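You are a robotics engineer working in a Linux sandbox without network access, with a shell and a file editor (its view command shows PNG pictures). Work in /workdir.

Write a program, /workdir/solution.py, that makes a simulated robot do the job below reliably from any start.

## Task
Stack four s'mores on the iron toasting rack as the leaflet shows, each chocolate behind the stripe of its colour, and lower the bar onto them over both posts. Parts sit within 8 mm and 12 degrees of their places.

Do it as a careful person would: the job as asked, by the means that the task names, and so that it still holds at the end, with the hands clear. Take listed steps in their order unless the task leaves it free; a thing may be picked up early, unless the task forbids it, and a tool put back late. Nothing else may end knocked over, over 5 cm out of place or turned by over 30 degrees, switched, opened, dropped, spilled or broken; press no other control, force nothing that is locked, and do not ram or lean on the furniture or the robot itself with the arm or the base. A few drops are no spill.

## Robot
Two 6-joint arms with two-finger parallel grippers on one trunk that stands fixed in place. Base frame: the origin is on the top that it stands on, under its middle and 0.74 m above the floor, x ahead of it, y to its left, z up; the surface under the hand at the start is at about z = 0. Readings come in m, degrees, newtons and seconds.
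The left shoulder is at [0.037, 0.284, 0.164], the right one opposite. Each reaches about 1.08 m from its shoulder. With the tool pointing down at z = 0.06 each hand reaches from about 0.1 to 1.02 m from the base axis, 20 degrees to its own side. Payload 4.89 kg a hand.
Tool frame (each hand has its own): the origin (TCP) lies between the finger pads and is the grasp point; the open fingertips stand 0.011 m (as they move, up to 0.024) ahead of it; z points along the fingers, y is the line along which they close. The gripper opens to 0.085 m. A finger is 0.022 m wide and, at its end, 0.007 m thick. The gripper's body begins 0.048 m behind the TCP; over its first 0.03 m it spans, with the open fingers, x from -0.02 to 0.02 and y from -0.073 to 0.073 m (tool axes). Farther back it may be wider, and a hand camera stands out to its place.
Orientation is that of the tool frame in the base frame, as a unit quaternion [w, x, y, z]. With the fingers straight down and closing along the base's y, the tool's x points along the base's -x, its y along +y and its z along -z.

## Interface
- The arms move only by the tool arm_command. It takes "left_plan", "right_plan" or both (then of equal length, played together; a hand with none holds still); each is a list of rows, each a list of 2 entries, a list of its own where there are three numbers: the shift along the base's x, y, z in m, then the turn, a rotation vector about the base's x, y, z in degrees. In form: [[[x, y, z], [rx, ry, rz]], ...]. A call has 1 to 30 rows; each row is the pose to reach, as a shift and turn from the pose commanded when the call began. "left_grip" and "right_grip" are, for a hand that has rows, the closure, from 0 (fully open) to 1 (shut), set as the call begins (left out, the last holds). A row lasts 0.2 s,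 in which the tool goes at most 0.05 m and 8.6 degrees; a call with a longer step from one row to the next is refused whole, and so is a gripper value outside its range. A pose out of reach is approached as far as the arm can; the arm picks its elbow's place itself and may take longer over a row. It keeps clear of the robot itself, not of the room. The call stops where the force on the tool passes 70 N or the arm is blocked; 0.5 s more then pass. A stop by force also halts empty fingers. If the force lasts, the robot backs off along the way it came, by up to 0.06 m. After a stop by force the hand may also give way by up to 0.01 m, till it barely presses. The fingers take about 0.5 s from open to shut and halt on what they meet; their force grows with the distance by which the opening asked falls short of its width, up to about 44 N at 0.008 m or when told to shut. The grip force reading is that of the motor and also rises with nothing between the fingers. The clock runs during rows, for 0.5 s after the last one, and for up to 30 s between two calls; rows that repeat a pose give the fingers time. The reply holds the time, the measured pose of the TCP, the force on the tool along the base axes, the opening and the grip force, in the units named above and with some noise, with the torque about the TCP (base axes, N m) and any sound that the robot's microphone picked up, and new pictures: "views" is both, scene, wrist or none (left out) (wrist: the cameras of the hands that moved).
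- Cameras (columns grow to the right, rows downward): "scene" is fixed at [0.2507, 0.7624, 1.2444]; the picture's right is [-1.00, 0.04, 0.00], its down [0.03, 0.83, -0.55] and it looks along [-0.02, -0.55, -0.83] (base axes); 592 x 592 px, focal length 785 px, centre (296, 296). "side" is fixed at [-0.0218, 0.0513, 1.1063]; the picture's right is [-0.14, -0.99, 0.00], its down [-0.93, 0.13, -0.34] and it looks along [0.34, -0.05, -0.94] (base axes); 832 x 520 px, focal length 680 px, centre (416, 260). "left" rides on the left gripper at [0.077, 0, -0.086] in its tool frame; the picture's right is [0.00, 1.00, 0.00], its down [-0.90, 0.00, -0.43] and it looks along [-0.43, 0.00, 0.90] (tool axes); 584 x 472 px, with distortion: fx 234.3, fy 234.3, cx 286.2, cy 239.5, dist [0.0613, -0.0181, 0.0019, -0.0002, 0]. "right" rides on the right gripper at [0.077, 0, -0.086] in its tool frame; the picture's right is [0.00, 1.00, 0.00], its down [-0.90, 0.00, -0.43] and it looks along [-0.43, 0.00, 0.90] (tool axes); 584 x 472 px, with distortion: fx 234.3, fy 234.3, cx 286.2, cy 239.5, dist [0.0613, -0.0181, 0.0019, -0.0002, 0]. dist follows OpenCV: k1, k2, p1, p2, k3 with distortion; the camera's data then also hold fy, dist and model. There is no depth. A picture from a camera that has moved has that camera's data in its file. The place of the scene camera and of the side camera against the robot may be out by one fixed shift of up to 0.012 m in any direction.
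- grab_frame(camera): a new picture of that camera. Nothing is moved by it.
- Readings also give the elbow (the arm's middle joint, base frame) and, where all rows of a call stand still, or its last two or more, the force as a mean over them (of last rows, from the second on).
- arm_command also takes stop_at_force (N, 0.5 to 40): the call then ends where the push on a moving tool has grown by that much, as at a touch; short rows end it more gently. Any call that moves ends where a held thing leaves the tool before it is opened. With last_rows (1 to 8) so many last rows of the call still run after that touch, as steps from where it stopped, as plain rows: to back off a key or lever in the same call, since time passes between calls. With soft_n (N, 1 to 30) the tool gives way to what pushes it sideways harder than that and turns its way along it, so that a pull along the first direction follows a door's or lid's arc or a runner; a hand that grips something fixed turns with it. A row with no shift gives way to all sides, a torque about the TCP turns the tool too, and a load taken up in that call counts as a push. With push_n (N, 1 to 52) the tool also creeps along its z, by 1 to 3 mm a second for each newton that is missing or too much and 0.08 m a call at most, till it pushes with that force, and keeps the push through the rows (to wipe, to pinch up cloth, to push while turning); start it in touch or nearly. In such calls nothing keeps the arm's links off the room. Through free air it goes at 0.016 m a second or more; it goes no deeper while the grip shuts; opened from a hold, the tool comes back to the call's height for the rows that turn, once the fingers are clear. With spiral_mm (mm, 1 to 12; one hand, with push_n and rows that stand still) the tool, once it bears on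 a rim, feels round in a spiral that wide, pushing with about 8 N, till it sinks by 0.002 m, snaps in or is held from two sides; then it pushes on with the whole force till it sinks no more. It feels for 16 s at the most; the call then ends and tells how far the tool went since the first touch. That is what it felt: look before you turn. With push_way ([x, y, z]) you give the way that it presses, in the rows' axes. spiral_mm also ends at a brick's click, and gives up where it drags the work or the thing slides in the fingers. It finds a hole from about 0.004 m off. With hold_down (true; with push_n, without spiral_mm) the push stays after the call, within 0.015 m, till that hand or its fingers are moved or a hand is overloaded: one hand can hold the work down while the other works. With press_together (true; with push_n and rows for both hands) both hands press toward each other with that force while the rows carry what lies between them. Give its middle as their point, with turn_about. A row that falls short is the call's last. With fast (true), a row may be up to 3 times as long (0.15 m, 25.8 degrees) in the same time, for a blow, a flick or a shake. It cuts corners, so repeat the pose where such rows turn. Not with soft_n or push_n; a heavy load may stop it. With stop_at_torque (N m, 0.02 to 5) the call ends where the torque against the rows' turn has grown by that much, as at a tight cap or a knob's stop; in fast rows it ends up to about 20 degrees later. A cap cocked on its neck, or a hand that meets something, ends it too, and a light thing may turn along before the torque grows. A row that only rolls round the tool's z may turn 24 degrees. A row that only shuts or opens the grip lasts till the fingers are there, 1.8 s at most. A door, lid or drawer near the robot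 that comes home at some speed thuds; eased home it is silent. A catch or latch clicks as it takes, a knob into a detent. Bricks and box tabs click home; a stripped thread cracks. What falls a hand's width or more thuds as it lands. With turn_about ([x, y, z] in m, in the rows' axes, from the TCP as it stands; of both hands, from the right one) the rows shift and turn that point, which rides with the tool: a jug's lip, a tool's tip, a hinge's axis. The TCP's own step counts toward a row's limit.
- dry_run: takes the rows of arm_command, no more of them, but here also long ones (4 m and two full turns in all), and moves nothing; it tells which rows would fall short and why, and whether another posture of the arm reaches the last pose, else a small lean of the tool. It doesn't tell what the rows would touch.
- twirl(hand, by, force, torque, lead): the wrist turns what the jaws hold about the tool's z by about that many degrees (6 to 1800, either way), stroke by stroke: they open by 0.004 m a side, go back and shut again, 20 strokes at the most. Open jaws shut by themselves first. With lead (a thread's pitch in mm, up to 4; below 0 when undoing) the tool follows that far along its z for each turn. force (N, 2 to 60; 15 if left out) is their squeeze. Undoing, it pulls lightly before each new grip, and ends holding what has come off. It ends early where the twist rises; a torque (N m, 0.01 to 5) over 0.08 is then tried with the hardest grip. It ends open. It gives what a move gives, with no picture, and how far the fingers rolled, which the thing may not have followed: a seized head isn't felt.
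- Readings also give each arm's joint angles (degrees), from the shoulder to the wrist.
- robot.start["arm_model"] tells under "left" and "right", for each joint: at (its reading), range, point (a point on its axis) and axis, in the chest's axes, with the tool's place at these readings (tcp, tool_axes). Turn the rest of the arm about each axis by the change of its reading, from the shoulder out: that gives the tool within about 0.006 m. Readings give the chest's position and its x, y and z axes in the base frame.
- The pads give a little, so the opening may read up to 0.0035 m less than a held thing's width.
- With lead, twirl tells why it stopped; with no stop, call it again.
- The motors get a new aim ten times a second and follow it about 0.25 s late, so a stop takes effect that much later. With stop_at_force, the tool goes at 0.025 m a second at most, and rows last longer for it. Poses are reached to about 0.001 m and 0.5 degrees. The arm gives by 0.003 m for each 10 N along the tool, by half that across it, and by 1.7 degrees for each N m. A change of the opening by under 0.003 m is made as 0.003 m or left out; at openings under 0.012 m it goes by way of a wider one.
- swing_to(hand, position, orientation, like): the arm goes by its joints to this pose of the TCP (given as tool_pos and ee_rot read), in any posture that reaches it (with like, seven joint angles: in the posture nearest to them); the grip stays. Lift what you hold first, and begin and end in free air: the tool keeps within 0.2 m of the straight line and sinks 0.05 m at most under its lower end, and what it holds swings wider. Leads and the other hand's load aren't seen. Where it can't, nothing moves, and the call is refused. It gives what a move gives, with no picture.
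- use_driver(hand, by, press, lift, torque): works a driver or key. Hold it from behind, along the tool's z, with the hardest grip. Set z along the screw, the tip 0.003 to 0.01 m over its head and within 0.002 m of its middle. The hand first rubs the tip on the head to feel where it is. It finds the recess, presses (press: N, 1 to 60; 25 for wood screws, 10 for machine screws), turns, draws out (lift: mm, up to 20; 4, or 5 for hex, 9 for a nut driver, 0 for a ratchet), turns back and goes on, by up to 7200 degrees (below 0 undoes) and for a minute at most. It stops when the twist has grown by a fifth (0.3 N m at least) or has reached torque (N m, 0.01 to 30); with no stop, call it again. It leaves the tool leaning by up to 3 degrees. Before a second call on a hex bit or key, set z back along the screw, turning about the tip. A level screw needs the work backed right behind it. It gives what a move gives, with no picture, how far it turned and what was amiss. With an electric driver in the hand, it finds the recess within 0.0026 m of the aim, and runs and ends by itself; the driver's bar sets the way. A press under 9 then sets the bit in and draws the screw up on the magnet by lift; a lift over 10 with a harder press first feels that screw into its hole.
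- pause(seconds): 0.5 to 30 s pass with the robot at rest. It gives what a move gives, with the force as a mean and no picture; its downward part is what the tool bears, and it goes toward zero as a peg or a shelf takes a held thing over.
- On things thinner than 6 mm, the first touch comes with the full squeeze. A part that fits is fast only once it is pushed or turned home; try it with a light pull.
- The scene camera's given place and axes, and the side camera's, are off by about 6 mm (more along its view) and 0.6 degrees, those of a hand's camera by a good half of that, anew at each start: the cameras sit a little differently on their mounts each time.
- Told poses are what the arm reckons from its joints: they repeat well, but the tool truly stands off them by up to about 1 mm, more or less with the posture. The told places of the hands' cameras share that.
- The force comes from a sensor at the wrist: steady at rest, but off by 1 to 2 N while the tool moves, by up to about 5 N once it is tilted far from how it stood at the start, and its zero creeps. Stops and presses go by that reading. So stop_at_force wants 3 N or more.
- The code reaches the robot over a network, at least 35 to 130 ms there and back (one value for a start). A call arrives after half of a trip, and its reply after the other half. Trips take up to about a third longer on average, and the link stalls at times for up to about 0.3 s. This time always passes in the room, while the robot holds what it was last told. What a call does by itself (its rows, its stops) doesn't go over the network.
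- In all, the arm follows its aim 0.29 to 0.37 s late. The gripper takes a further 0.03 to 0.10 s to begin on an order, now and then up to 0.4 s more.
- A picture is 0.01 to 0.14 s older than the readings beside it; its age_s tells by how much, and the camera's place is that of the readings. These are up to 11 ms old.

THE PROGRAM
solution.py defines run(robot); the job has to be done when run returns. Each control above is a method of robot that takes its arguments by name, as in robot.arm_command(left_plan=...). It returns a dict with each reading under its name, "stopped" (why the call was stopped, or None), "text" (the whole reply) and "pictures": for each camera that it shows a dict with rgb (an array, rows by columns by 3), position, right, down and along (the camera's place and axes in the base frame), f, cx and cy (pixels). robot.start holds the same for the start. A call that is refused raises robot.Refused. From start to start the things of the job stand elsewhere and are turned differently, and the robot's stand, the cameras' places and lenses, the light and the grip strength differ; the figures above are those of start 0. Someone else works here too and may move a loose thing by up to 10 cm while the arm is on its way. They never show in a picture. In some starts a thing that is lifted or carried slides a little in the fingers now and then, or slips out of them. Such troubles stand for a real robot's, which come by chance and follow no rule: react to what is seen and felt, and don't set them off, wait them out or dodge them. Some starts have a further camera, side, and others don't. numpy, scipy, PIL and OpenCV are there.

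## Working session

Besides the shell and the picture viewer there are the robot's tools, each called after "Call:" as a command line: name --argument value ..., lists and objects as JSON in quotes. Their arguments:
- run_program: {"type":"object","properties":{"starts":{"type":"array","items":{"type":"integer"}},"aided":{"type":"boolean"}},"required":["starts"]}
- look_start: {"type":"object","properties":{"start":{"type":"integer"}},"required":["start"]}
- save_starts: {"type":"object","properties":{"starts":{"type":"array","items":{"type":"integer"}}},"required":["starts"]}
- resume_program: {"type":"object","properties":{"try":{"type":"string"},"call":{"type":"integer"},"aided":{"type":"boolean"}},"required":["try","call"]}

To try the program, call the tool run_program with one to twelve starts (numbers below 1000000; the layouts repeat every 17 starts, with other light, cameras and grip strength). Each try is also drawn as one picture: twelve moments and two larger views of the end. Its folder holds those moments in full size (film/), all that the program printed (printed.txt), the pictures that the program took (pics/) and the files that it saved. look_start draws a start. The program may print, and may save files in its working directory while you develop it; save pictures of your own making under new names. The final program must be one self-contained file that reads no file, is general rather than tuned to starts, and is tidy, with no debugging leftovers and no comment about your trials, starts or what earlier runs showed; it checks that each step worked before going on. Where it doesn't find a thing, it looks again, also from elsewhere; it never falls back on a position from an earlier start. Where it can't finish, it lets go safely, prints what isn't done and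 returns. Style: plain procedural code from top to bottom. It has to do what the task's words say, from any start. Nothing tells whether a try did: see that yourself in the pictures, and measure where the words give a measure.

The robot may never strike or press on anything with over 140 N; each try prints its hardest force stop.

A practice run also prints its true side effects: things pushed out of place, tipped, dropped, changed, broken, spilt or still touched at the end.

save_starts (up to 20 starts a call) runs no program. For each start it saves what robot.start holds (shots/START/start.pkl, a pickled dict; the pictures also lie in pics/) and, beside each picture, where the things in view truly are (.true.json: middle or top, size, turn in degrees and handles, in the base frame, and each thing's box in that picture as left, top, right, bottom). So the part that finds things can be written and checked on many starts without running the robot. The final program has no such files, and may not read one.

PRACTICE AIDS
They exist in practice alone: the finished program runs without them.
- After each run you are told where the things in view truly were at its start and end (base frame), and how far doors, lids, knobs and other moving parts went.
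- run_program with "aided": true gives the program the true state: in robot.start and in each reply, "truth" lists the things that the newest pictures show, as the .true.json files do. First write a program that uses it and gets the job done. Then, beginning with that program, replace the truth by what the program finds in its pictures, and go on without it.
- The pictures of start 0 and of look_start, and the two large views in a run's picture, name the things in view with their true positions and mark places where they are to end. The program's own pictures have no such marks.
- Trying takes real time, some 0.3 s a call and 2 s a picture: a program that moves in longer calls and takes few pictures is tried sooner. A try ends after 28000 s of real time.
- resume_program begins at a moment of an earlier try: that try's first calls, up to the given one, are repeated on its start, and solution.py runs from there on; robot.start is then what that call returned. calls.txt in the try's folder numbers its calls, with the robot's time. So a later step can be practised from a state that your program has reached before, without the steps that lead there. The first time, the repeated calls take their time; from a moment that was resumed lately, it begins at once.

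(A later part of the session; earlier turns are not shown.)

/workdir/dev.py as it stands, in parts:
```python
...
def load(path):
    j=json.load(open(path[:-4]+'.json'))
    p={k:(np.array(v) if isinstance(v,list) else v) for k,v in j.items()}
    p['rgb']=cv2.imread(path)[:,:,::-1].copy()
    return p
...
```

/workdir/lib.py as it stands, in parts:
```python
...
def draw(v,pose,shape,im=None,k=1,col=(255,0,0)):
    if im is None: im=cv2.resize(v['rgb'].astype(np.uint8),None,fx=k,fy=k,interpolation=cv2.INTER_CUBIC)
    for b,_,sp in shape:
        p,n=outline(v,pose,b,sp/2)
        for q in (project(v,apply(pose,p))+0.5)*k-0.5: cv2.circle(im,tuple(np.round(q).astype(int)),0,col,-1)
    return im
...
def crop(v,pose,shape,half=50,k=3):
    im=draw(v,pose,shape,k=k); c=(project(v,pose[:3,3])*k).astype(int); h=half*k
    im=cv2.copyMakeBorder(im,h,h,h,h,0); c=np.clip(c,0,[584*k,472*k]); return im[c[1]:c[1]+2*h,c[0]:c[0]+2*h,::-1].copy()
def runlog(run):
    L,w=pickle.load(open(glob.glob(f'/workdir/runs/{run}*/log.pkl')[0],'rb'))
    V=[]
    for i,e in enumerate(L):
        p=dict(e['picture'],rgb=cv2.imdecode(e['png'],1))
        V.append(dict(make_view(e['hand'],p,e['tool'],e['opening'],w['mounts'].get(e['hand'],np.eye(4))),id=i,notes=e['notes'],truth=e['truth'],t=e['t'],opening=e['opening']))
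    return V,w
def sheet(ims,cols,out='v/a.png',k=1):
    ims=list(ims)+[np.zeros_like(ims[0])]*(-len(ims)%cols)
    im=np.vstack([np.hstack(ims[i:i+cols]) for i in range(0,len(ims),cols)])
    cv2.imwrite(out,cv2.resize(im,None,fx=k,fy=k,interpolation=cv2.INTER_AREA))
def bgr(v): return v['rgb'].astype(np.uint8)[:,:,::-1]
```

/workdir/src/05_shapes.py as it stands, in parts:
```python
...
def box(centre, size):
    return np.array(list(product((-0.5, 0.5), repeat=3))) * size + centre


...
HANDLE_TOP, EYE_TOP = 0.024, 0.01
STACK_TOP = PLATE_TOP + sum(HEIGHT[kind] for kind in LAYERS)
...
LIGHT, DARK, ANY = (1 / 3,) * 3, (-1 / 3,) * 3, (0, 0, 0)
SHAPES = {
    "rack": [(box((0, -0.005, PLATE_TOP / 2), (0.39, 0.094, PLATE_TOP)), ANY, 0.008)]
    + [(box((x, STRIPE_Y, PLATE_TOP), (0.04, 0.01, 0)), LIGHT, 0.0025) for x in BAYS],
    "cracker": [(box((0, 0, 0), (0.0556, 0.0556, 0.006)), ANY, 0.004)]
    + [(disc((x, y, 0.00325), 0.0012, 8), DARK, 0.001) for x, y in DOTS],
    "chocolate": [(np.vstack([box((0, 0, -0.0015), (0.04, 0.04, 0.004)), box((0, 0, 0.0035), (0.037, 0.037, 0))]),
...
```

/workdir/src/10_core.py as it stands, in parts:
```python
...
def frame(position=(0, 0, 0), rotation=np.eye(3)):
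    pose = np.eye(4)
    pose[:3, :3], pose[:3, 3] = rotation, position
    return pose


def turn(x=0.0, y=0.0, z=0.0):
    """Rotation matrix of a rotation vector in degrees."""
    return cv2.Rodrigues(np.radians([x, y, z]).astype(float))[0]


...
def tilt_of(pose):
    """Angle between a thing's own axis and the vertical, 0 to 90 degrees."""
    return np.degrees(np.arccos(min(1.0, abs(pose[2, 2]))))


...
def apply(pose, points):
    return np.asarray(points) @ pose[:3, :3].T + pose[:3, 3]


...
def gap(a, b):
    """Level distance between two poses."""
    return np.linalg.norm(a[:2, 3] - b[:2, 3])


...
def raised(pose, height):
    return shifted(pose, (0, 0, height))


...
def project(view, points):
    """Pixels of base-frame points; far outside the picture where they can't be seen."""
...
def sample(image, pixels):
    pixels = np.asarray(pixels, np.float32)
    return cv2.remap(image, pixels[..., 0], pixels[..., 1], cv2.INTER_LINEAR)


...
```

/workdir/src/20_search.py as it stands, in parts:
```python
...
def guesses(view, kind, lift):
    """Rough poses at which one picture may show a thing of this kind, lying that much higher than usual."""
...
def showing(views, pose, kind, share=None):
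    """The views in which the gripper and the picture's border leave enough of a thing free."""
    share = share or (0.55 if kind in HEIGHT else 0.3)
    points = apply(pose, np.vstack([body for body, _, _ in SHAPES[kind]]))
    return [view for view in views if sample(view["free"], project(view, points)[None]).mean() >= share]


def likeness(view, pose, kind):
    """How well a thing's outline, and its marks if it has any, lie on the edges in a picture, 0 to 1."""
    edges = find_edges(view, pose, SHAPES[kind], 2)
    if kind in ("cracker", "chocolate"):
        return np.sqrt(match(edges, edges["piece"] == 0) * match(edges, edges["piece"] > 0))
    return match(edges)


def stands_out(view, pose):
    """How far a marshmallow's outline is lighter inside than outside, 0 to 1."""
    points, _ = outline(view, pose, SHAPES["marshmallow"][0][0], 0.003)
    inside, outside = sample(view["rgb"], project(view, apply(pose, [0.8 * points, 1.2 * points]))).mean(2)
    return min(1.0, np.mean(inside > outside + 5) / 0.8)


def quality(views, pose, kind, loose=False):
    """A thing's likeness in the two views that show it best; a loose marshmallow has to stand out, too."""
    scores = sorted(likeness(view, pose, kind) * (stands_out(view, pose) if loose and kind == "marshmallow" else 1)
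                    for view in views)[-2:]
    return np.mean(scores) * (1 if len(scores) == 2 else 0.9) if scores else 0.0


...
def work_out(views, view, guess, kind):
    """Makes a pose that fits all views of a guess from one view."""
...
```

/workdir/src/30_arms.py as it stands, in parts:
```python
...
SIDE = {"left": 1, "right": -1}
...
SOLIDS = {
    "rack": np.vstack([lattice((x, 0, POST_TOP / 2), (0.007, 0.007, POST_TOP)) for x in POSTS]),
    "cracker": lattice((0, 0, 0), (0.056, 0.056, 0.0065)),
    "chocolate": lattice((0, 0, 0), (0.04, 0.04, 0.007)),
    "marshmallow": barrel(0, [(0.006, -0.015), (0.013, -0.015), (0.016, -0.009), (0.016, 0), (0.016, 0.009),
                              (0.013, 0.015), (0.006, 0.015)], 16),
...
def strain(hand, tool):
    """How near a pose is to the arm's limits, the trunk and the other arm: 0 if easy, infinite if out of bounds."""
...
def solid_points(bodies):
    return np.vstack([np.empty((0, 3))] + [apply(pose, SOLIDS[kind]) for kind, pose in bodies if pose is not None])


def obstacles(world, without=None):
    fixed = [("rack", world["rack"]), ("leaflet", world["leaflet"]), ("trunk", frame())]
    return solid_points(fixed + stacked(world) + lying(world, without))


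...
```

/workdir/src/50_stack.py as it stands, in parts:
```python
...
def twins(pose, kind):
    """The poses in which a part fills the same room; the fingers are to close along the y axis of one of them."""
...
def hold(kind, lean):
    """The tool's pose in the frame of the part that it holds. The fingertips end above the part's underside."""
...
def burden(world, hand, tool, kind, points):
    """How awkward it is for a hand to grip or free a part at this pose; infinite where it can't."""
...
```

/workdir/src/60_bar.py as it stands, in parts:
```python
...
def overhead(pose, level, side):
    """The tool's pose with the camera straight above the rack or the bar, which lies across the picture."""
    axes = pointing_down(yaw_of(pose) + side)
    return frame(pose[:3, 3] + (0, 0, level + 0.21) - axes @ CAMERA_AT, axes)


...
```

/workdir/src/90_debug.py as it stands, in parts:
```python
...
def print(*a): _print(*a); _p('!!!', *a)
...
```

Call:
run_program --starts '[75,70,41,85,86,89]' --aided true

```text
start 75: the program ran to its end; ended at 1364 s after 627 calls; force stops 0; side effects: none; picture: runs/017_start75/film.png
truly, at the start (base frame, m): iron toasting rack middle [0.152, -0.021, 0.038], turned 79.0 degrees; graham cracker middle [0.343, 0.272, 0.018], turned -85.0 degrees; graham cracker middle [0.333, 0.359, 0.018], turned -87.0 degrees; graham cracker middle [0.249, 0.277, 0.018], turned -91.0 degrees; graham cracker middle [0.249, 0.352, 0.018], turned -94.0 degrees; graham cracker middle [0.338, -0.278, 0.018], turned -97.0 degrees; graham cracker middle [0.338, -0.369, 0.018], turned -97.0 degrees; graham cracker middle [0.248, -0.284, 0.018], turned -82.0 degrees; graham cracker middle [0.261, -0.372, 0.018], turned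 -88.0 degrees; milk chocolate square middle [0.434, 0.137, 0.019], turned -87.0 degrees; white chocolate square middle [0.435, 0.267, 0.019], turned -90.0 degrees; milk chocolate square middle [0.435, 0.194, 0.019], turned -90.0 degrees; white chocolate square middle [0.433, 0.332, 0.019], turned -89.0 degrees; marshmallow middle [0.494, -0.309, 0.016], turned 87.0 degrees; marshmallow middle [0.421, -0.009, 0.015], turned 14.0 degrees; marshmallow middle [0.479, -0.017, 0.015], turned 51.0 degrees
truly, at the end (base frame, m): iron toasting rack middle [0.152, -0.021, 0.038], turned 79.0 degrees; graham cracker middle [0.139, -0.058, 0.009], turned -101.0 degrees; graham cracker middle [0.156, 0.019, 0.009], turned -12.0 degrees; graham cracker middle [0.171, 0.097, 0.053], turned -101.0 degrees; graham cracker middle [0.139, -0.058, 0.053], turned -102.0 degrees; graham cracker middle [0.124, -0.138, 0.009], turned -102.0 degrees; graham cracker middle [0.171, 0.097, 0.009], turned -12.0 degrees; graham cracker middle [0.154, 0.02, 0.053], turned -102.0 degrees; graham cracker middle [0.123, -0.137, 0.053], turned -11.0 degrees; milk chocolate square middle [0.156, 0.02, 0.016], turned 79.0 degrees; white chocolate square middle [0.171, 0.097, 0.016], turned -12.0 degrees; milk chocolate square middle [0.123, -0.138, 0.016], turned -101.0 degrees; white chocolate square middle [0.14, -0.057, 0.016], turned 79.0 degrees; marshmallow middle [0.138, -0.058, 0.034], turned -50.0 degrees; marshmallow middle [0.155, 0.02, 0.034], turned -143.0 degrees; marshmallow middle [0.123, -0.137, 0.034], turned 135.0 degrees
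Looking again, as neither arm can carry the bar.
Looking again, as neither arm can carry the bar.
Looking again, as neither arm can carry the bar.
Looking again, as neither arm can carry the bar.
Looking again, as neither arm can carry the bar.
Looking again, as neither arm can carry the bar.
Looking again, as neither arm can carry the bar.
Looking again, as neither arm can carry the bar.
Looking again, as neither arm can carry the bar.
Looking again, as neither arm can carry the bar.
Looking again, as neither arm can carry the bar.
Looking again, as neither arm can carry the bar.
Looking again, as neither arm can carry the bar.
Looking again, as neither arm can carry the bar.
Looking again, as neither arm can carry the bar.
Looking again, as neither arm can carry the bar.
Looking again, as neither arm can carry the bar.
Looking again, as neither arm can carry the bar.
Looking again, as neither arm can carry the bar.
Looking again, as neither arm can carry the bar.
Not done: the bays hold [4, 4, 4, 4] of 4 parts each, and the bar is not on.

start 70: the program ran to its end; ended at 991 s after 390 calls; force stops 0; side effects: none; picture: runs/017_start70/film.png
truly, at the start (base frame, m): iron toasting rack middle [0.27, 0.1, 0.038], turned -90.0 degrees; graham cracker middle [0.347, 0.363, 0.018], turned -94.0 degrees; graham cracker middle [0.339, 0.461, 0.018], turned -104.0 degrees; graham cracker middle [0.252, 0.371, 0.018], turned -106.0 degrees; graham cracker middle [0.257, 0.449, 0.018], turned -91.0 degrees; graham cracker middle [0.334, -0.166, 0.018], turned -94.0 degrees; graham cracker middle [0.342, -0.263, 0.018], turned -97.0 degrees; graham cracker middle [0.246, -0.167, 0.018], turned -87.0 degrees; graham cracker middle [0.253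, -0.259, 0.018], turned -91.0 degrees; milk chocolate square middle [0.434, 0.236, 0.019], turned -87.0 degrees; white chocolate square middle [0.433, 0.352, 0.019], turned -94.0 degrees; milk chocolate square middle [0.435, 0.294, 0.019], turned -90.0 degrees; white chocolate square middle [0.436, 0.412, 0.019], turned -91.0 degrees; marshmallow middle [0.476, -0.002, 0.019], turned 17.0 degrees; marshmallow middle [0.149, -0.064, 0.015], turned 167.0 degrees; marshmallow middle [0.068, -0.205, 0.015], turned -129.0 degrees
truly, at the end (base frame, m): iron toasting rack middle [0.27, 0.1, 0.038], turned -90.0 degrees; graham cracker middle [0.275, 0.22, 0.009], turned -90.0 degrees; graham cracker middle [0.276, 0.14, 0.052], turned 0.0 degrees; graham cracker middle [0.275, 0.22, 0.052], turned 180.0 degrees; graham cracker middle [0.275, -0.02, 0.052], turned -180.0 degrees; graham cracker middle [0.275, -0.02, 0.009], turned 90.0 degrees; graham cracker middle [0.276, 0.14, 0.009], turned -90.0 degrees; graham cracker middle [0.276, 0.06, 0.009], turned 0.0 degrees; graham cracker middle [0.275, 0.06, 0.052], turned 180.0 degrees; milk chocolate square middle [0.275, 0.219, 0.016], turned -93.0 degrees; white chocolate square middle [0.276, -0.02, 0.016], turned 89.0 degrees; milk chocolate square middle [0.276, 0.06, 0.016], turned 92.0 degrees; white chocolate square middle [0.276, 0.139, 0.016], turned 89.0 degrees; marshmallow middle [0.275, 0.14, 0.034], turned 104.0 degrees; marshmallow middle [0.275, -0.021, 0.034], turned -63.0 degrees; marshmallow middle [0.275, 0.06, 0.034], turned -123.0 degrees
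Looking again, as the marshmallow is not where it was.
The four s'mores are stacked and the bar is on them.

start 41: the program ran to its end; ended at 1339 s after 610 calls; force stops 0; side effects: none; picture: runs/017_start41/film.png
truly, at the start (base frame, m): iron toasting rack middle [0.152, -0.021, 0.038], turned 78.0 degrees; graham cracker middle [0.344, 0.272, 0.018], turned -85.0 degrees; graham cracker middle [0.333, 0.359, 0.018], turned -87.0 degrees; graham cracker middle [0.249, 0.277, 0.018], turned -91.0 degrees; graham cracker middle [0.249, 0.352, 0.018], turned -94.0 degrees; graham cracker middle [0.338, -0.278, 0.018], turned -97.0 degrees; graham cracker middle [0.338, -0.369, 0.018], turned -97.0 degrees; graham cracker middle [0.248, -0.284, 0.018], turned -82.0 degrees; graham cracker middle [0.261, -0.372, 0.018], turned -88.0 degrees; milk chocolate square middle [0.434, 0.137, 0.019], turned -87.0 degrees; white chocolate square middle [0.435, 0.267, 0.019], turned -90.0 degrees; milk chocolate square middle [0.435, 0.193, 0.019], turned -90.0 degrees; white chocolate square middle [0.433, 0.332, 0.019], turned -89.0 degrees; marshmallow middle [0.494, -0.31, 0.016], turned 87.0 degrees; marshmallow middle [0.421, -0.009, 0.015], turned 14.0 degrees; marshmallow middle [0.479, -0.017, 0.015], turned 51.0 degrees
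truly, at the end (base frame, m): iron toasting rack middle [0.152, -0.021, 0.038], turned 78.0 degrees; graham cracker middle [0.14, -0.059, 0.009], turned -101.0 degrees; graham cracker middle [0.155, 0.019, 0.009], turned -12.0 degrees; graham cracker middle [0.155, 0.018, 0.053], turned -101.0 degrees; graham cracker middle [0.171, 0.098, 0.053], turned 168.0 degrees; graham cracker middle [0.123, -0.138, 0.009], turned -102.0 degrees; graham cracker middle [0.171, 0.098, 0.009], turned -12.0 degrees; graham cracker middle [0.138, -0.058, 0.053], turned -102.0 degrees; graham cracker middle [0.123, -0.137, 0.053], turned -12.0 degrees; milk chocolate square middle [0.156, 0.02, 0.016], turned 78.0 degrees; white chocolate square middle [0.171, 0.097, 0.016], turned -12.0 degrees; milk chocolate square middle [0.125, -0.138, 0.016], turned -103.0 degrees; white chocolate square middle [0.14, -0.059, 0.016], turned 79.0 degrees; marshmallow middle [0.139, -0.058, 0.034], turned 179.0 degrees; marshmallow middle [0.155, 0.02, 0.034], turned -143.0 degrees; marshmallow middle [0.123, -0.137, 0.034], turned 133.0 degrees
Looking again, as the right arm fell short.
Looking again, as the arm was stopped in row 10 (right hand): the held thing left the tool; the commanded pose is now the measured one.
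Looking again, as neither arm can carry the bar.
Looking again, as neither arm can carry the bar.
Looking again, as neither arm can carry the bar.
Looking again, as neither arm can carry the bar.
Looking again, as neither arm can carry the bar.
Looking again, as neither arm can carry the bar.
Looking again, as neither arm can carry the bar.
Looking again, as neither arm can carry the bar.
Looking again, as neither arm can carry the bar.
Looking again, as neither arm can carry the bar.
Looking again, as neither arm can carry the bar.
Looking again, as neither arm can carry the bar.
Looking again, as neither arm can carry the bar.
Looking again, as neither arm can carry the bar.
Looking again, as neither arm can carry the bar.
Looking again, as neither arm can carry the bar.
Looking again, as neither arm can carry the bar.
Looking again, as neither arm can carry the bar.
Not done: the bays hold [4, 4, 4, 4] of 4 parts each, and the bar is not on.

start 85: the program ran to its end; ended at 882 s after 365 calls; force stops 0; side effects: none; picture: runs/017_start85/film.png
truly, at the start (base frame, m): iron toasting rack middle [0.254, -0.007, 0.038], turned -90.0 degrees; graham cracker middle [0.341, 0.271, 0.018], turned -92.0 degrees; graham cracker middle [0.338, 0.362, 0.018], turned -94.0 degrees; graham cracker middle [0.26, 0.283, 0.018], turned -88.0 degrees; graham cracker middle [0.261, 0.372, 0.018], turned -94.0 degrees; graham cracker middle [0.34, -0.267, 0.018], turned -84.0 degrees; graham cracker middle [0.337, -0.372, 0.018], turned -88.0 degrees; graham cracker middle [0.253, -0.28, 0.018], turned -93.0 degrees; graham cracker middle [0.255, -0.362, 0.018], turned -88.0 degrees; milk chocolate square middle [0.435, 0.12, 0.019], turned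 -90.0 degrees; white chocolate square middle [0.432, 0.28, 0.019], turned -89.0 degrees; milk chocolate square middle [0.435, 0.193, 0.019], turned -90.0 degrees; white chocolate square middle [0.433, 0.336, 0.019], turned -87.0 degrees; marshmallow middle [0.158, -0.08, 0.015], turned 146.0 degrees; marshmallow middle [0.438, -0.06, 0.015], turned -95.0 degrees; marshmallow middle [0.53, -0.433, 0.015], turned 53.0 degrees
truly, at the end (base frame, m): iron toasting rack middle [0.254, -0.007, 0.038], turned -90.0 degrees; graham cracker middle [0.259, -0.047, 0.009], turned 179.0 degrees; graham cracker middle [0.259, 0.032, 0.009], turned -90.0 degrees; graham cracker middle [0.259, -0.048, 0.052], turned 180.0 degrees; graham cracker middle [0.259, 0.112, 0.052], turned 180.0 degrees; graham cracker middle [0.26, 0.113, 0.009], turned 0.0 degrees; graham cracker middle [0.259, -0.127, 0.009], turned 90.0 degrees; graham cracker middle [0.259, -0.127, 0.052], turned -180.0 degrees; graham cracker middle [0.259, 0.031, 0.052], turned -179.0 degrees; milk chocolate square middle [0.259, 0.114, 0.016], turned 1.0 degrees; white chocolate square middle [0.26, -0.127, 0.016], turned 179.0 degrees; milk chocolate square middle [0.26, -0.047, 0.016], turned 0.0 degrees; white chocolate square middle [0.26, 0.033, 0.016], turned -91.0 degrees; marshmallow middle [0.259, -0.128, 0.034], turned -32.0 degrees; marshmallow middle [0.258, -0.049, 0.034], turned -170.0 degrees; marshmallow middle [0.259, 0.114, 0.034], turned 142.0 degrees
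Looking again, as the arm was stopped in row 21 (right hand): the held thing left the tool; the commanded pose is now the measured one.
The four s'mores are stacked and the bar is on them.

start 86: the program ran to its end; ended at 811 s after 345 calls; force stops 0; side effects: none; picture: runs/017_start86/film.png
truly, at the start (base frame, m): iron toasting rack middle [0.229, -0.002, 0.038], turned -103.0 degrees; graham cracker middle [0.341, 0.273, 0.018], turned -99.0 degrees; graham cracker middle [0.341, 0.359, 0.018], turned -89.0 degrees; graham cracker middle [0.248, 0.282, 0.018], turned -93.0 degrees; graham cracker middle [0.261, 0.37, 0.018], turned -89.0 degrees; graham cracker middle [0.341, -0.271, 0.018], turned -92.0 degrees; graham cracker middle [0.348, -0.35, 0.018], turned -88.0 degrees; graham cracker middle [0.253, -0.271, 0.018], turned -88.0 degrees; graham cracker middle [0.271, -0.366, 0.018], turned -96.0 degrees; milk chocolate square middle [0.435, 0.12, 0.019], turned -90.0 degrees; white chocolate square middle [0.435, 0.267, 0.019], turned -90.0 degrees; milk chocolate square middle [0.437, 0.201, 0.019], turned -86.0 degrees; white chocolate square middle [0.436, 0.329, 0.019], turned -87.0 degrees; marshmallow middle [0.451, 0.042, 0.015], turned -178.0 degrees; marshmallow middle [0.441, -0.471, 0.015], turned -35.0 degrees; marshmallow middle [0.457, -0.046, 0.015], turned -160.0 degrees
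truly, at the end (base frame, m): iron toasting rack middle [0.229, -0.002, 0.038], turned -103.0 degrees; graham cracker middle [0.224, -0.042, 0.009], turned -104.0 degrees; graham cracker middle [0.206, -0.119, 0.009], turned -13.0 degrees; graham cracker middle [0.224, -0.044, 0.052], turned 167.0 degrees; graham cracker middle [0.262, 0.114, 0.052], turned 166.0 degrees; graham cracker middle [0.262, 0.114, 0.009], turned -14.0 degrees; graham cracker middle [0.243, 0.035, 0.009], turned -13.0 degrees; graham cracker middle [0.243, 0.036, 0.052], turned -13.0 degrees; graham cracker middle [0.206, -0.12, 0.052], turned -103.0 degrees; milk chocolate square middle [0.262, 0.113, 0.016], turned -14.0 degrees; white chocolate square middle [0.243, 0.036, 0.016], turned -13.0 degrees; milk chocolate square middle [0.225, -0.041, 0.016], turned -13.0 degrees; white chocolate square middle [0.207, -0.119, 0.016], turned -13.0 degrees; marshmallow middle [0.243, 0.037, 0.034], turned -104.0 degrees; marshmallow middle [0.225, -0.042, 0.034], turned 36.0 degrees; marshmallow middle [0.262, 0.114, 0.034], turned -87.0 degrees
The four s'mores are stacked and the bar is on them.

start 89: the program ran to its end; ended at 848 s after 343 calls; force stops 0; side effects: none; picture: runs/017_start89/film.png
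truly, at the start (base frame, m): iron toasting rack middle [0.27, 0.1, 0.038], turned -90.0 degrees; graham cracker middle [0.338, 0.365, 0.018], turned -96.0 degrees; graham cracker middle [0.338, 0.446, 0.018], turned -91.0 degrees; graham cracker middle [0.262, 0.366, 0.018], turned -86.0 degrees; graham cracker middle [0.253, 0.459, 0.018], turned -91.0 degrees; graham cracker middle [0.343, -0.185, 0.018], turned -93.0 degrees; graham cracker middle [0.341, -0.262, 0.018], turned -95.0 degrees; graham cracker middle [0.258, -0.165, 0.018], turned -84.0 degrees; graham cracker middle [0.248, -0.258, 0.018], turned -98.0 degrees; milk chocolate square middle [0.435, 0.22, 0.019], turned -90.0 degrees; white chocolate square middle [0.435, 0.367, 0.019], turned -90.0 degrees; milk chocolate square middle [0.434, 0.298, 0.019], turned -85.0 degrees; white chocolate square middle [0.438, 0.432, 0.019], turned -91.0 degrees; marshmallow middle [0.427, 0.069, 0.015], turned 0.0 degrees; marshmallow middle [0.18, -0.033, 0.015], turned 34.0 degrees; marshmallow middle [0.479, 0.094, 0.015], turned -25.0 degrees
truly, at the end (base frame, m): iron toasting rack middle [0.27, 0.1, 0.038], turned -90.0 degrees; graham cracker middle [0.276, 0.219, 0.009], turned 0.0 degrees; graham cracker middle [0.275, 0.14, 0.052], turned 90.0 degrees; graham cracker middle [0.275, 0.06, 0.052], turned -180.0 degrees; graham cracker middle [0.275, 0.218, 0.052], turned 180.0 degrees; graham cracker middle [0.275, -0.02, 0.009], turned 90.0 degrees; graham cracker middle [0.275, 0.06, 0.009], turned -89.0 degrees; graham cracker middle [0.275, 0.14, 0.009], turned 0.0 degrees; graham cracker middle [0.275, -0.021, 0.052], turned -90.0 degrees; milk chocolate square middle [0.276, 0.06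, 0.016], turned -180.0 degrees; white chocolate square middle [0.276, -0.02, 0.016], turned -179.0 degrees; milk chocolate square middle [0.275, 0.22, 0.016], turned -1.0 degrees; white chocolate square middle [0.277, 0.14, 0.016], turned -180.0 degrees; marshmallow middle [0.275, -0.021, 0.034], turned -88.0 degrees; marshmallow middle [0.275, 0.221, 0.034], turned 60.0 degrees; marshmallow middle [0.275, 0.06, 0.034], turned -111.0 degrees
The four s'mores are stacked and the bar is on them.
```

```bash
cd /workdir; grep -c refused runs/017_*/log.txt | paste -sd' '; awk '/SURVEY.*stacks \[4, 4, 4, 4\]/{f=1} f' runs/017_start75/log.txt | head -8 | cut -c1-260; grep -B4 -A1 "fell short" runs/017_start41/log.txt | cut -c1-200;  grep -B5 -A3 "not where" runs/017_start70/log.txt | cut -c1-170; cat > t.py <<'EOF'
from lib import *
V,w=runlog('017_start75')
w['refused']=[]
goal=raised(w['rack'],STACK_TOP); pts=obstacles(w,w['bar'])
for hand,lean in product(SIDE,(0,12,-12,22,-22)):
    g=hold('bar',lean)
    print(hand,lean,[[round(f,1) for f in (burden(w,hand,p@g,'bar',pts),strain(hand,overhead(p,EYE_TOP,90)),strain(hand,overhead(p,EYE_TOP,-90)))] for p in twins(w['bar']['pose'],'bar')+twins(goal,'bar')])
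print(min(np.linalg.norm(solid_points([('bar',goal)])[:,None]-SOLIDS['trunk'],axis=2).ravel()))
EOF
python3 t.py | sed 's/np.float64//g'
```

```text
runs/017_start41/log.txt:0 runs/017_start70/log.txt:1 runs/017_start75/log.txt:1 runs/017_start85/log.txt:0 runs/017_start86/log.txt:0 runs/017_start89/log.txt:0
[1650s t=850] SURVEY to view 114 rack (147.4,-20.1,0.0 yaw 78.5 tilt 0) bar (326.6,-21.8,0.0 yaw 104.8 tilt 0) leaflet (530.2,25.5,0.0 yaw 0.7 tilt 0) white [np.False_, np.True_, np.False_, np.True_] stacks [4, 4, 4, 4] loose 0 missing [0, 0, 0] 
[1650s t=850] !!! Looking again, as neither arm can carry the bar.
[1693s t=876] SURVEY to view 122 rack (147.3,-20.2,0.0 yaw 78.5 tilt 0) bar (326.4,-21.6,0.0 yaw 104.8 tilt 0) leaflet (530.2,25.5,0.0 yaw 0.7 tilt 0) white [np.False_, np.True_, np.False_, np.True_] stacks [4, 4, 4, 4] loose 0 missing [0, 0, 0] 
[1693s t=876] !!! Looking again, as neither arm can carry the bar.
[1737s t=903] SURVEY to view 130 rack (147.2,-20.2,0.0 yaw 78.5 tilt 0) bar (326.5,-21.7,0.0 yaw 104.8 tilt 0) leaflet (530.2,25.5,0.0 yaw 0.7 tilt 0) white [np.False_, np.True_, np.False_, np.True_] stacks [4, 4, 4, 4] loose 0 missing [0, 0, 0] 
[1737s t=903] !!! Looking again, as neither arm can carry the bar.
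[1781s t=929] SURVEY to view 138 rack (147.3,-20.1,0.0 yaw 78.5 tilt 0) bar (326.5,-21.7,0.0 yaw 104.8 tilt 0) leaflet (530.2,25.5,0.0 yaw 0.7 tilt 0) white [np.False_, np.True_, np.False_, np.True_] stacks [4, 4, 4, 4] loose 0 missing [0, 0, 0] 
[1781s t=929] !!! Looking again, as neither arm can carry the bar.
[ 478s t=178]   rack [0.1 0.2 0. ] -0.03 like 0.87
[ 487s t=183]   lowered: left -0.2  off [ 0.3  0.8 -0.2] F [0.1, -0.4, -0.1] T [0.06, 0.03, -0.02]
[ 491s t=186]   see 21 [0.2 0.2 0. ] yaw -0.3 like 0.83  TRUTH-est [-1.4  0.9 -0.3] yaw -0.0 tilt 0
[ 493s t=186] JOB right cracker (333.6,358.3,18.2 yaw -176.7 tilt 0) -> bay 2 (155.8,18.4,9.2 yaw 168.3 tilt 0) lean 12
[ 498s t=192] !!! Looking again, as the right arm fell short.
[ 539s t=217] SURVEY to view 30 rack (147.7,-21.0,0.0 yaw 78.4 tilt 0) bar (326.7,-22.9,0.0 yaw 104.7 tilt 0) leaflet (530.4,24.6,0.0 yaw 0.8 tilt 0) white [np.False_, np.True_, np.False_, np.True_] s
   cracker (252.6,-258.9,18.2 yaw -0.0 tilt 0) 89
   marshmallow (285.3,-35.9,55.7 yaw 85.3 tilt 74) 90
[1046s t=477] JOB left marshmallow (285.3,-35.9,55.7 yaw -91.3 tilt 74) -> bay 3 (274.3,-20.0,34.5 yaw 90.0 tilt 0) lean 32
[1063s t=492]   soft 29.7
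[1066s t=492]   see FAILED 62 [0.7 1.4 0. ] like 0.25  TRUTH-est [-136.3  -28.1  -40.7] yaw -11.7 tilt 0
[1066s t=492] !!! Looking again, as the marshmallow is not where it was.
[1107s t=517]   still marshmallow (285.3,-35.9,55.7 yaw 85.3 tilt 74) views 4 q 0.55 of 0.66 GONE
[1220s t=565] SURVEY to view 83 rack (274.4,100.2,0.0 yaw -89.9 tilt 0) bar (365.2,121.8,0.0 yaw 86.9 tilt 0) leaflet (529.2,234.2,0.0 yaw -4.5 tilt 0) white [np.False_, 
   cracker (252.6,-259.1,18.2 yaw -1.0 tilt 0) 89
left 0 [[(0.3), (0.0), (0.0)], [(0.0), (0.0), (0.0)], [inf, (2.9), (0.0)], [inf, (0.0), (2.9)]]
left 12 [[(0.8), (0.0), (0.0)], [(0.6), (0.0), (0.0)], [inf, (2.9), (0.0)], [inf, (0.0), (2.9)]]
left -12 [[(1.2), (0.0), (0.0)], [(0.6), (0.0), (0.0)], [inf, (2.9), (0.0)], [inf, (0.0), (2.9)]]
left 22 [[(2.2), (0.0), (0.0)], [(2.2), (0.0), (0.0)], [inf, (2.9), (0.0)], [inf, (0.0), (2.9)]]
left -22 [[(3.1), (0.0), (0.0)], [(2.2), (0.0), (0.0)], [inf, (2.9), (0.0)], [inf, (0.0), (2.9)]]
right 0 [[(0.0), (0.4), (0.0)], [(0.0), (0.0), (0.4)], [inf, (2.9), (0.0)], [inf, (0.0), (2.9)]]
right 12 [[(0.6), (0.4), (0.0)], [(0.6), (0.0), (0.4)], [inf, (2.9), (0.0)], [inf, (0.0), (2.9)]]
right -12 [[(0.6), (0.4), (0.0)], [(0.6), (0.0), (0.4)], [inf, (2.9), (0.0)], [inf, (0.0), (2.9)]]
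right 22 [[(2.2), (0.4), (0.0)], [(2.2), (0.0), (0.4)], [inf, (2.9), (0.0)], [inf, (0.0), (2.9)]]
right -22 [[(2.2), (0.4), (0.0)], [(2.2), (0.0), (0.4)], [inf, (2.9), (0.0)], [inf, (0.0), (2.9)]]
0.030590957938843307
```

```bash
cd /workdir; grep -E "^   marsh|still marsh" runs/017_start70/log.txt | cut -c1-120 | head -14; cat > t.py <<'EOF'
from lib import *
V,w=runlog('017_start70')
ims=[]
for p,vs in ((frame((.4236,.2006,.0132),turn(z=17.6)@turn(y=86)),V[:14]),(frame((.2853,-.0359,.0557),turn(z=85.3)@turn(y=74)),V[44:62]),(frame((.1319,-.2719,.015)),V[:14]+V[63:83])):
    S=sorted(showing(vs,p,'marshmallow'),key=lambda v:-likeness(v,p,'marshmallow'))[:3]
    print([(v['id'],round(likeness(v,p,'marshmallow'),2),round(stands_out(v,p),2)) for v in S])
    ims+=[crop(v,p,SHAPES['marshmallow'],35,3) for v in S][:2]
top=np.hstack(ims)
V,w=runlog('017_start75')
T=[(box((0.05,0,0.07),(0.1,0.1,0.14)),ANY,0.005)]
low=[cv2.resize(draw(v,frame(),T)[:,:,::-1],(420,340)) for v in (V[8],V[9],V[12])]
cv2.imwrite('v/a.png',np.vstack([top,np.hstack(low)]))
EOF
python3 t.py | sed 's/np.float64//g'
```

```text
   marshmallow (475.0,-1.7,18.9 yaw -1.6 tilt 26) 154
   marshmallow (132.3,-272.0,15.0 yaw 0.8 tilt 0) 106
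   marshmallow (148.2,-64.3,15.0 yaw -6.4 tilt 0) 200
   marshmallow (443.5,201.8,2.8 yaw -175.5 tilt 89) 70
   marshmallow (475.2,-1.8,18.9 yaw -0.7 tilt 26) 154
   marshmallow (444.4,202.0,2.8 yaw -173.0 tilt 89) 70
[ 988s t=445]   still marshmallow (444.4,202.0,2.8 yaw -173.0 tilt 89) views 5 q 0.56 of 0.66 GONE
   marshmallow (285.3,-35.9,55.7 yaw 85.3 tilt 74) 90
[1107s t=517]   still marshmallow (285.3,-35.9,55.7 yaw 85.3 tilt 74) views 4 q 0.55 of 0.66 GONE
   marshmallow (68.6,-204.8,15.0 yaw -4.5 tilt 0) 32
[(4, (0.58), (0.89)), (12, (0.56), (0.75)), (11, (0.56), (0.92))]
[(55, (0.75), 1.0), (61, (0.59), (0.99)), (48, (0.4), (0.66))]
[(7, (0.92), 1.0), (70, (0.91), 1.0), (68, (0.9), (0.53))]
```

View /workdir/v/a.png

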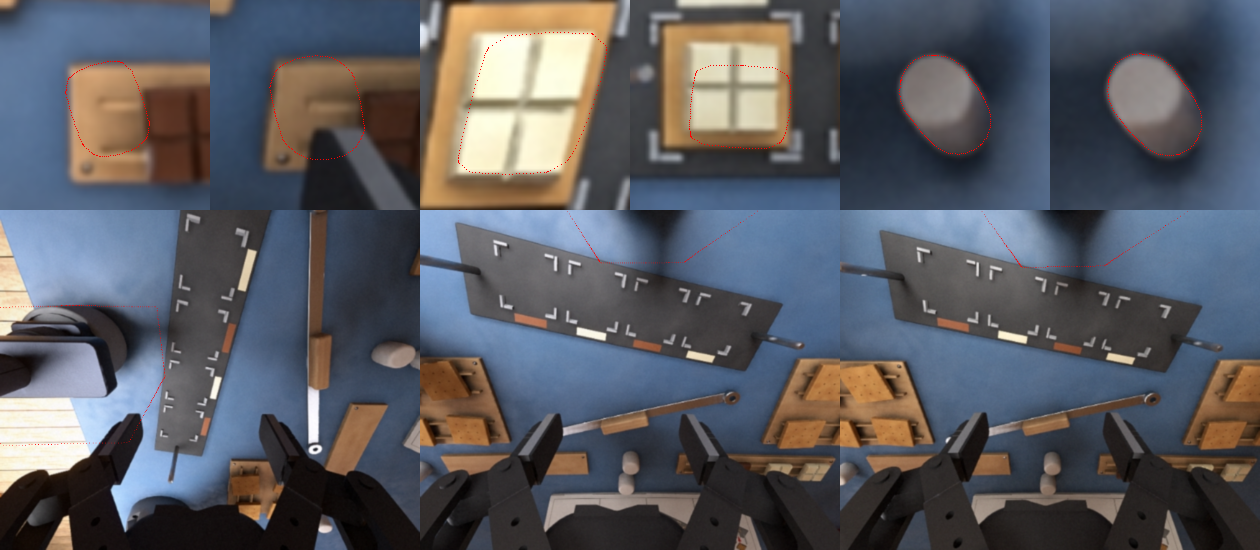

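```bash
cd /workdir; cat > t.py <<'EOF'
from lib import *
import sys,re
from multiprocessing import Pool
def one(run):
    V,w=runlog(run); views=V[:14]
    T=np.array([t['centre'] for v in V for t in (v['truth'] or []) if 'marsh' in t['name'] and v['id']<20])
    guessed=[(s,v,g) for v in views for s,g in guesses(v,'marshmallow',0)]
    out=[];tried=[]
    for s,v,g in sorted(guessed,key=lambda e:-e[0]):
        o=showing(views,g,'marshmallow')
        if not o or any(gap(g,t)<0.008 for t in tried): continue
        tried.append(g); p=work_out(o,v,g,'marshmallow'); q=quality(o,p,'marshmallow',True)
        low=apply(p,SHAPES['marshmallow'][0][0])[:,2].min()
        if q>0.55 and all(gap(p,e[1])>0.02 for e in out): out.append((q,p,low,len(o),np.linalg.norm(T-p[:3,3],axis=1).min()<0.006))
    return run+f' {len(tried)} '+' '.join(f"{'T' if t else '?'}{q:.2f}/{low*1e3:.0f}/{tilt_of(p):.0f}/{n}" for q,p,low,n,t in out)
runs=[r.split('/')[1] for r in sorted(glob.glob('runs/01[57]_*')+glob.glob('runs/008_*'))]
with Pool(2) as P:
    for r in P.imap(one,runs): print(r,flush=True)
V,w=runlog('017_start75')
T=[(box((0.035,0,0.05),(0.07,0.1,0.1)),ANY,0.003)]
S=[v for v in V[:140] if sample(v['free'],project(v,[(0.03,0,0.05)])[None]).min()>.9]
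S=[S[i] for i in np.linspace(0,len(S)-1,6).astype(int)]
sheet([crop(v,frame((0.03,0,0.05)),[(T[0][0]-(0.03,0,0.05),ANY,0.003)],105,2) for v in S],3)
EOF
OMP_NUM_THREADS=1 python3 t.py
```

```text
008_start37 12 ?0.96/-0/0/3 T0.98/-0/0/8 T0.96/-1/23/8 T0.88/-0/0/2 ?0.67/-20/71/4 ?0.56/-12/89/7
008_start41 13 ?0.92/-0/0/4 T0.98/-0/0/5 T0.96/-0/0/8 T0.97/-1/83/3 ?0.58/-18/77/9
008_start43 8 T0.98/-0/0/11 T0.97/-0/0/5 T0.97/-0/0/4 ?0.90/-0/0/3
008_start44 12 ?0.95/-0/0/4 T0.98/-0/0/11 T0.90/8/0/3 T0.64/-0/0/4 ?0.62/-9/80/8
008_start47 9 T0.97/-0/0/8 T0.98/-0/0/8 T0.95/-0/0/3 ?0.95/-0/88/11
008_start48 11 T0.90/8/0/5 T0.93/-0/0/3 T0.98/-0/0/11 ?0.92/-0/84/4 ?0.55/8/0/4
015_start70 10 ?0.80/-0/0/2 T0.96/-1/27/8 T0.89/-0/0/3 ?0.66/-2/88/10
015_start71 12 ?0.92/-0/0/2 T0.97/-0/0/8 T0.98/-0/21/8 T0.83/-0/0/2 ?0.68/1/80/5
015_start75 11 T0.95/-0/0/5 ?0.94/-0/0/3 T0.97/-0/0/8 T0.98/-0/83/3
015_start77 8 T0.98/-0/0/11 T0.98/-0/0/4 T0.97/-0/0/4 ?0.82/-0/0/3
015_start81 13 T0.98/-0/0/3 T0.97/-0/0/8 T0.98/-0/0/9 ?0.98/-1/87/11 ?0.58/-15/90/6
015_start82 12 T0.95/-0/0/11 T0.94/-0/0/4 T0.93/8/0/4 ?0.97/-1/83/4
017_start41 13 ?0.93/-0/0/4 T0.95/-0/0/5 T0.97/-0/0/8 T0.94/-0/84/2 ?0.66/-15/85/9
017_start70 10 T0.94/-1/25/7 ?0.77/-0/0/2 T0.87/-0/0/3 ?0.75/-13/89/9
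017_start75 12 T0.94/-0/0/5 ?0.95/-0/0/4 T0.97/-0/0/8 T0.98/0/83/3 ?0.60/-19/76/9
017_start85 11 T0.91/-0/0/2 T0.94/-0/0/12 ?0.88/-0/0/4 T0.85/-0/0/7 ?0.80/-3/88/7
017_start86 11 T0.97/-0/0/10 T0.97/-0/0/9 T0.91/-0/0/4 ?0.85/8/0/5
017_start89 10 ?0.93/-0/0/6 T0.98/-0/0/11 T0.98/-0/0/11 T0.83/-0/0/4 ?0.70/-2/73/5
```

View /workdir/v/a.png

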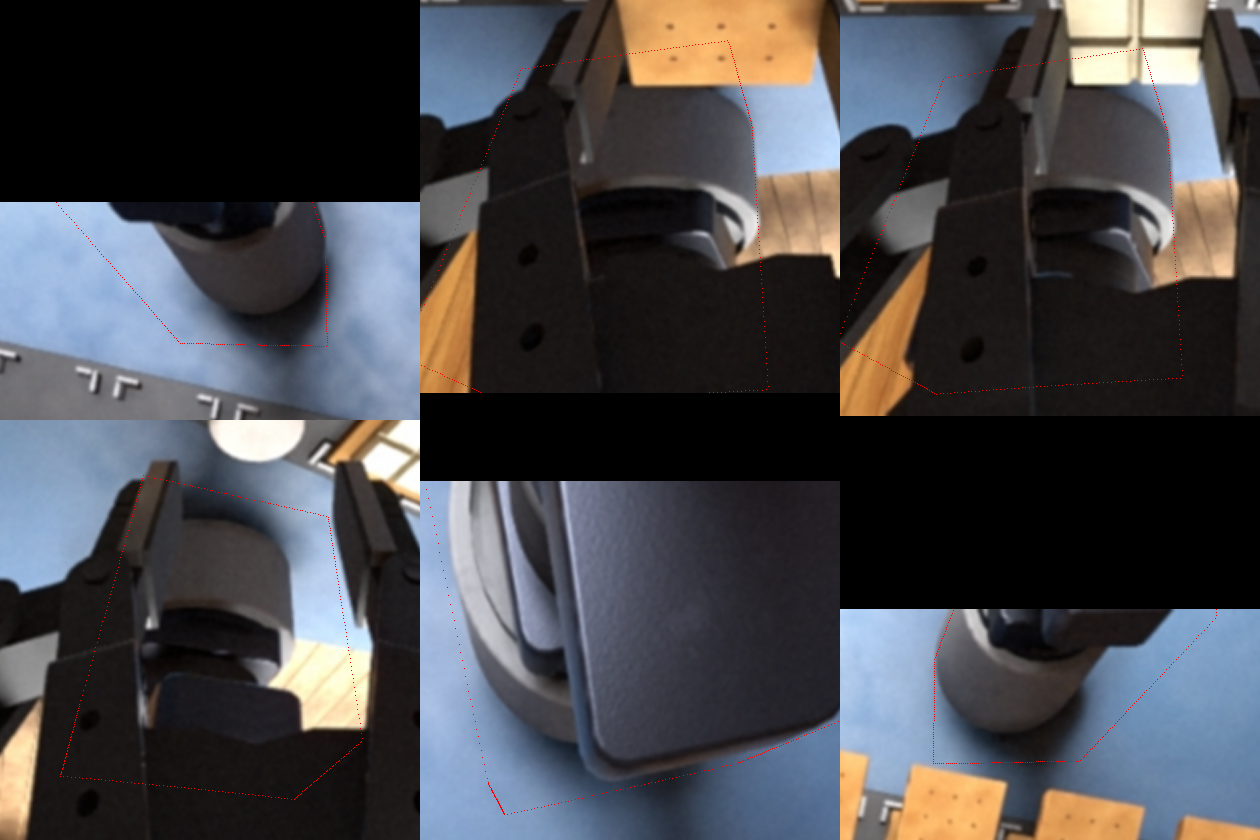

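```bash
cd /workdir; cat > t.py <<'EOF'
from lib import *
V,w=runlog('017_start75')
S=[v for v in V[:140] if sample(v['free'],project(v,[(0.07,0.03,0.12),(0.07,-0.03,0.12)])[None]).min()>.9]
print([(v['id'],(v['pose'][:3,3]*1e3).round()) for v in S])
S=[S[i] for i in (0,1,3,len(S)//2,len(S)-2,len(S)-1)]
pickle.dump(S,open('S.pkl','wb'))
sheet([bgr(v) for v in S],3,k=0.75)
EOF
python3 t.py | sed 's/array//g'
```

```text
[(8, ([163.,  57., 249.])), (11, ([158.,  58., 250.])), (77, ([ 241., -151.,  106.])), (100, ([102.,  30., 216.])), (101, ([104.,  31., 217.])), (104, ([ 87., -45., 215.])), (105, ([ 87., -44., 215.]))]
```

View /workdir/v/a.png

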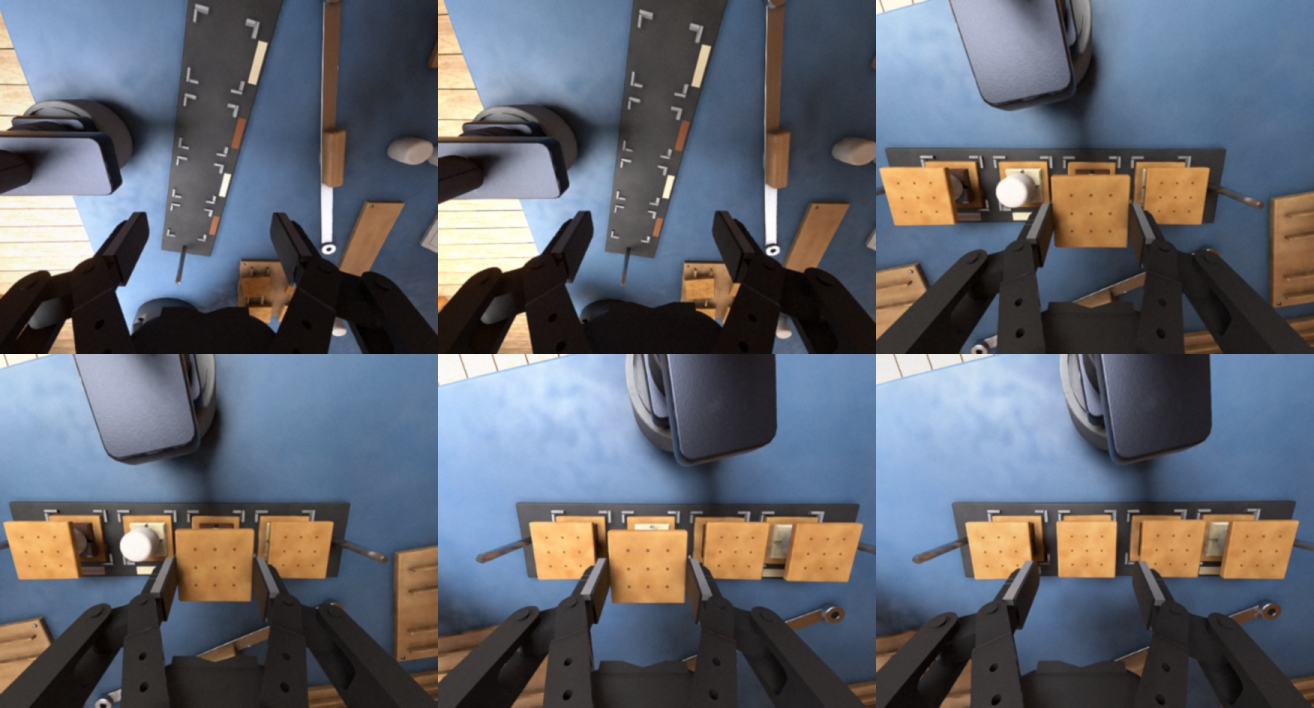

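```bash
cd /workdir; cat > t.py <<'EOF'
from lib import *
S=pickle.load(open('S.pkl','rb'))
for a,b in (((145,137),(329,141)),((256,124),(447,115))):
    r=least_squares(lambda p:np.concatenate([project(S[2],p)-a,project(S[4],p)-b]),(0.05,0,0.1)); print(r.x*1e3,r.fun)
EOF
python3 t.py
```

```text
[ 72.85 -24.28 109.65] [-0.01  0.38 -0.   -0.38]
[ 75.1   22.37 110.24] [ 0.04 -4.4   0.07  4.32]
```

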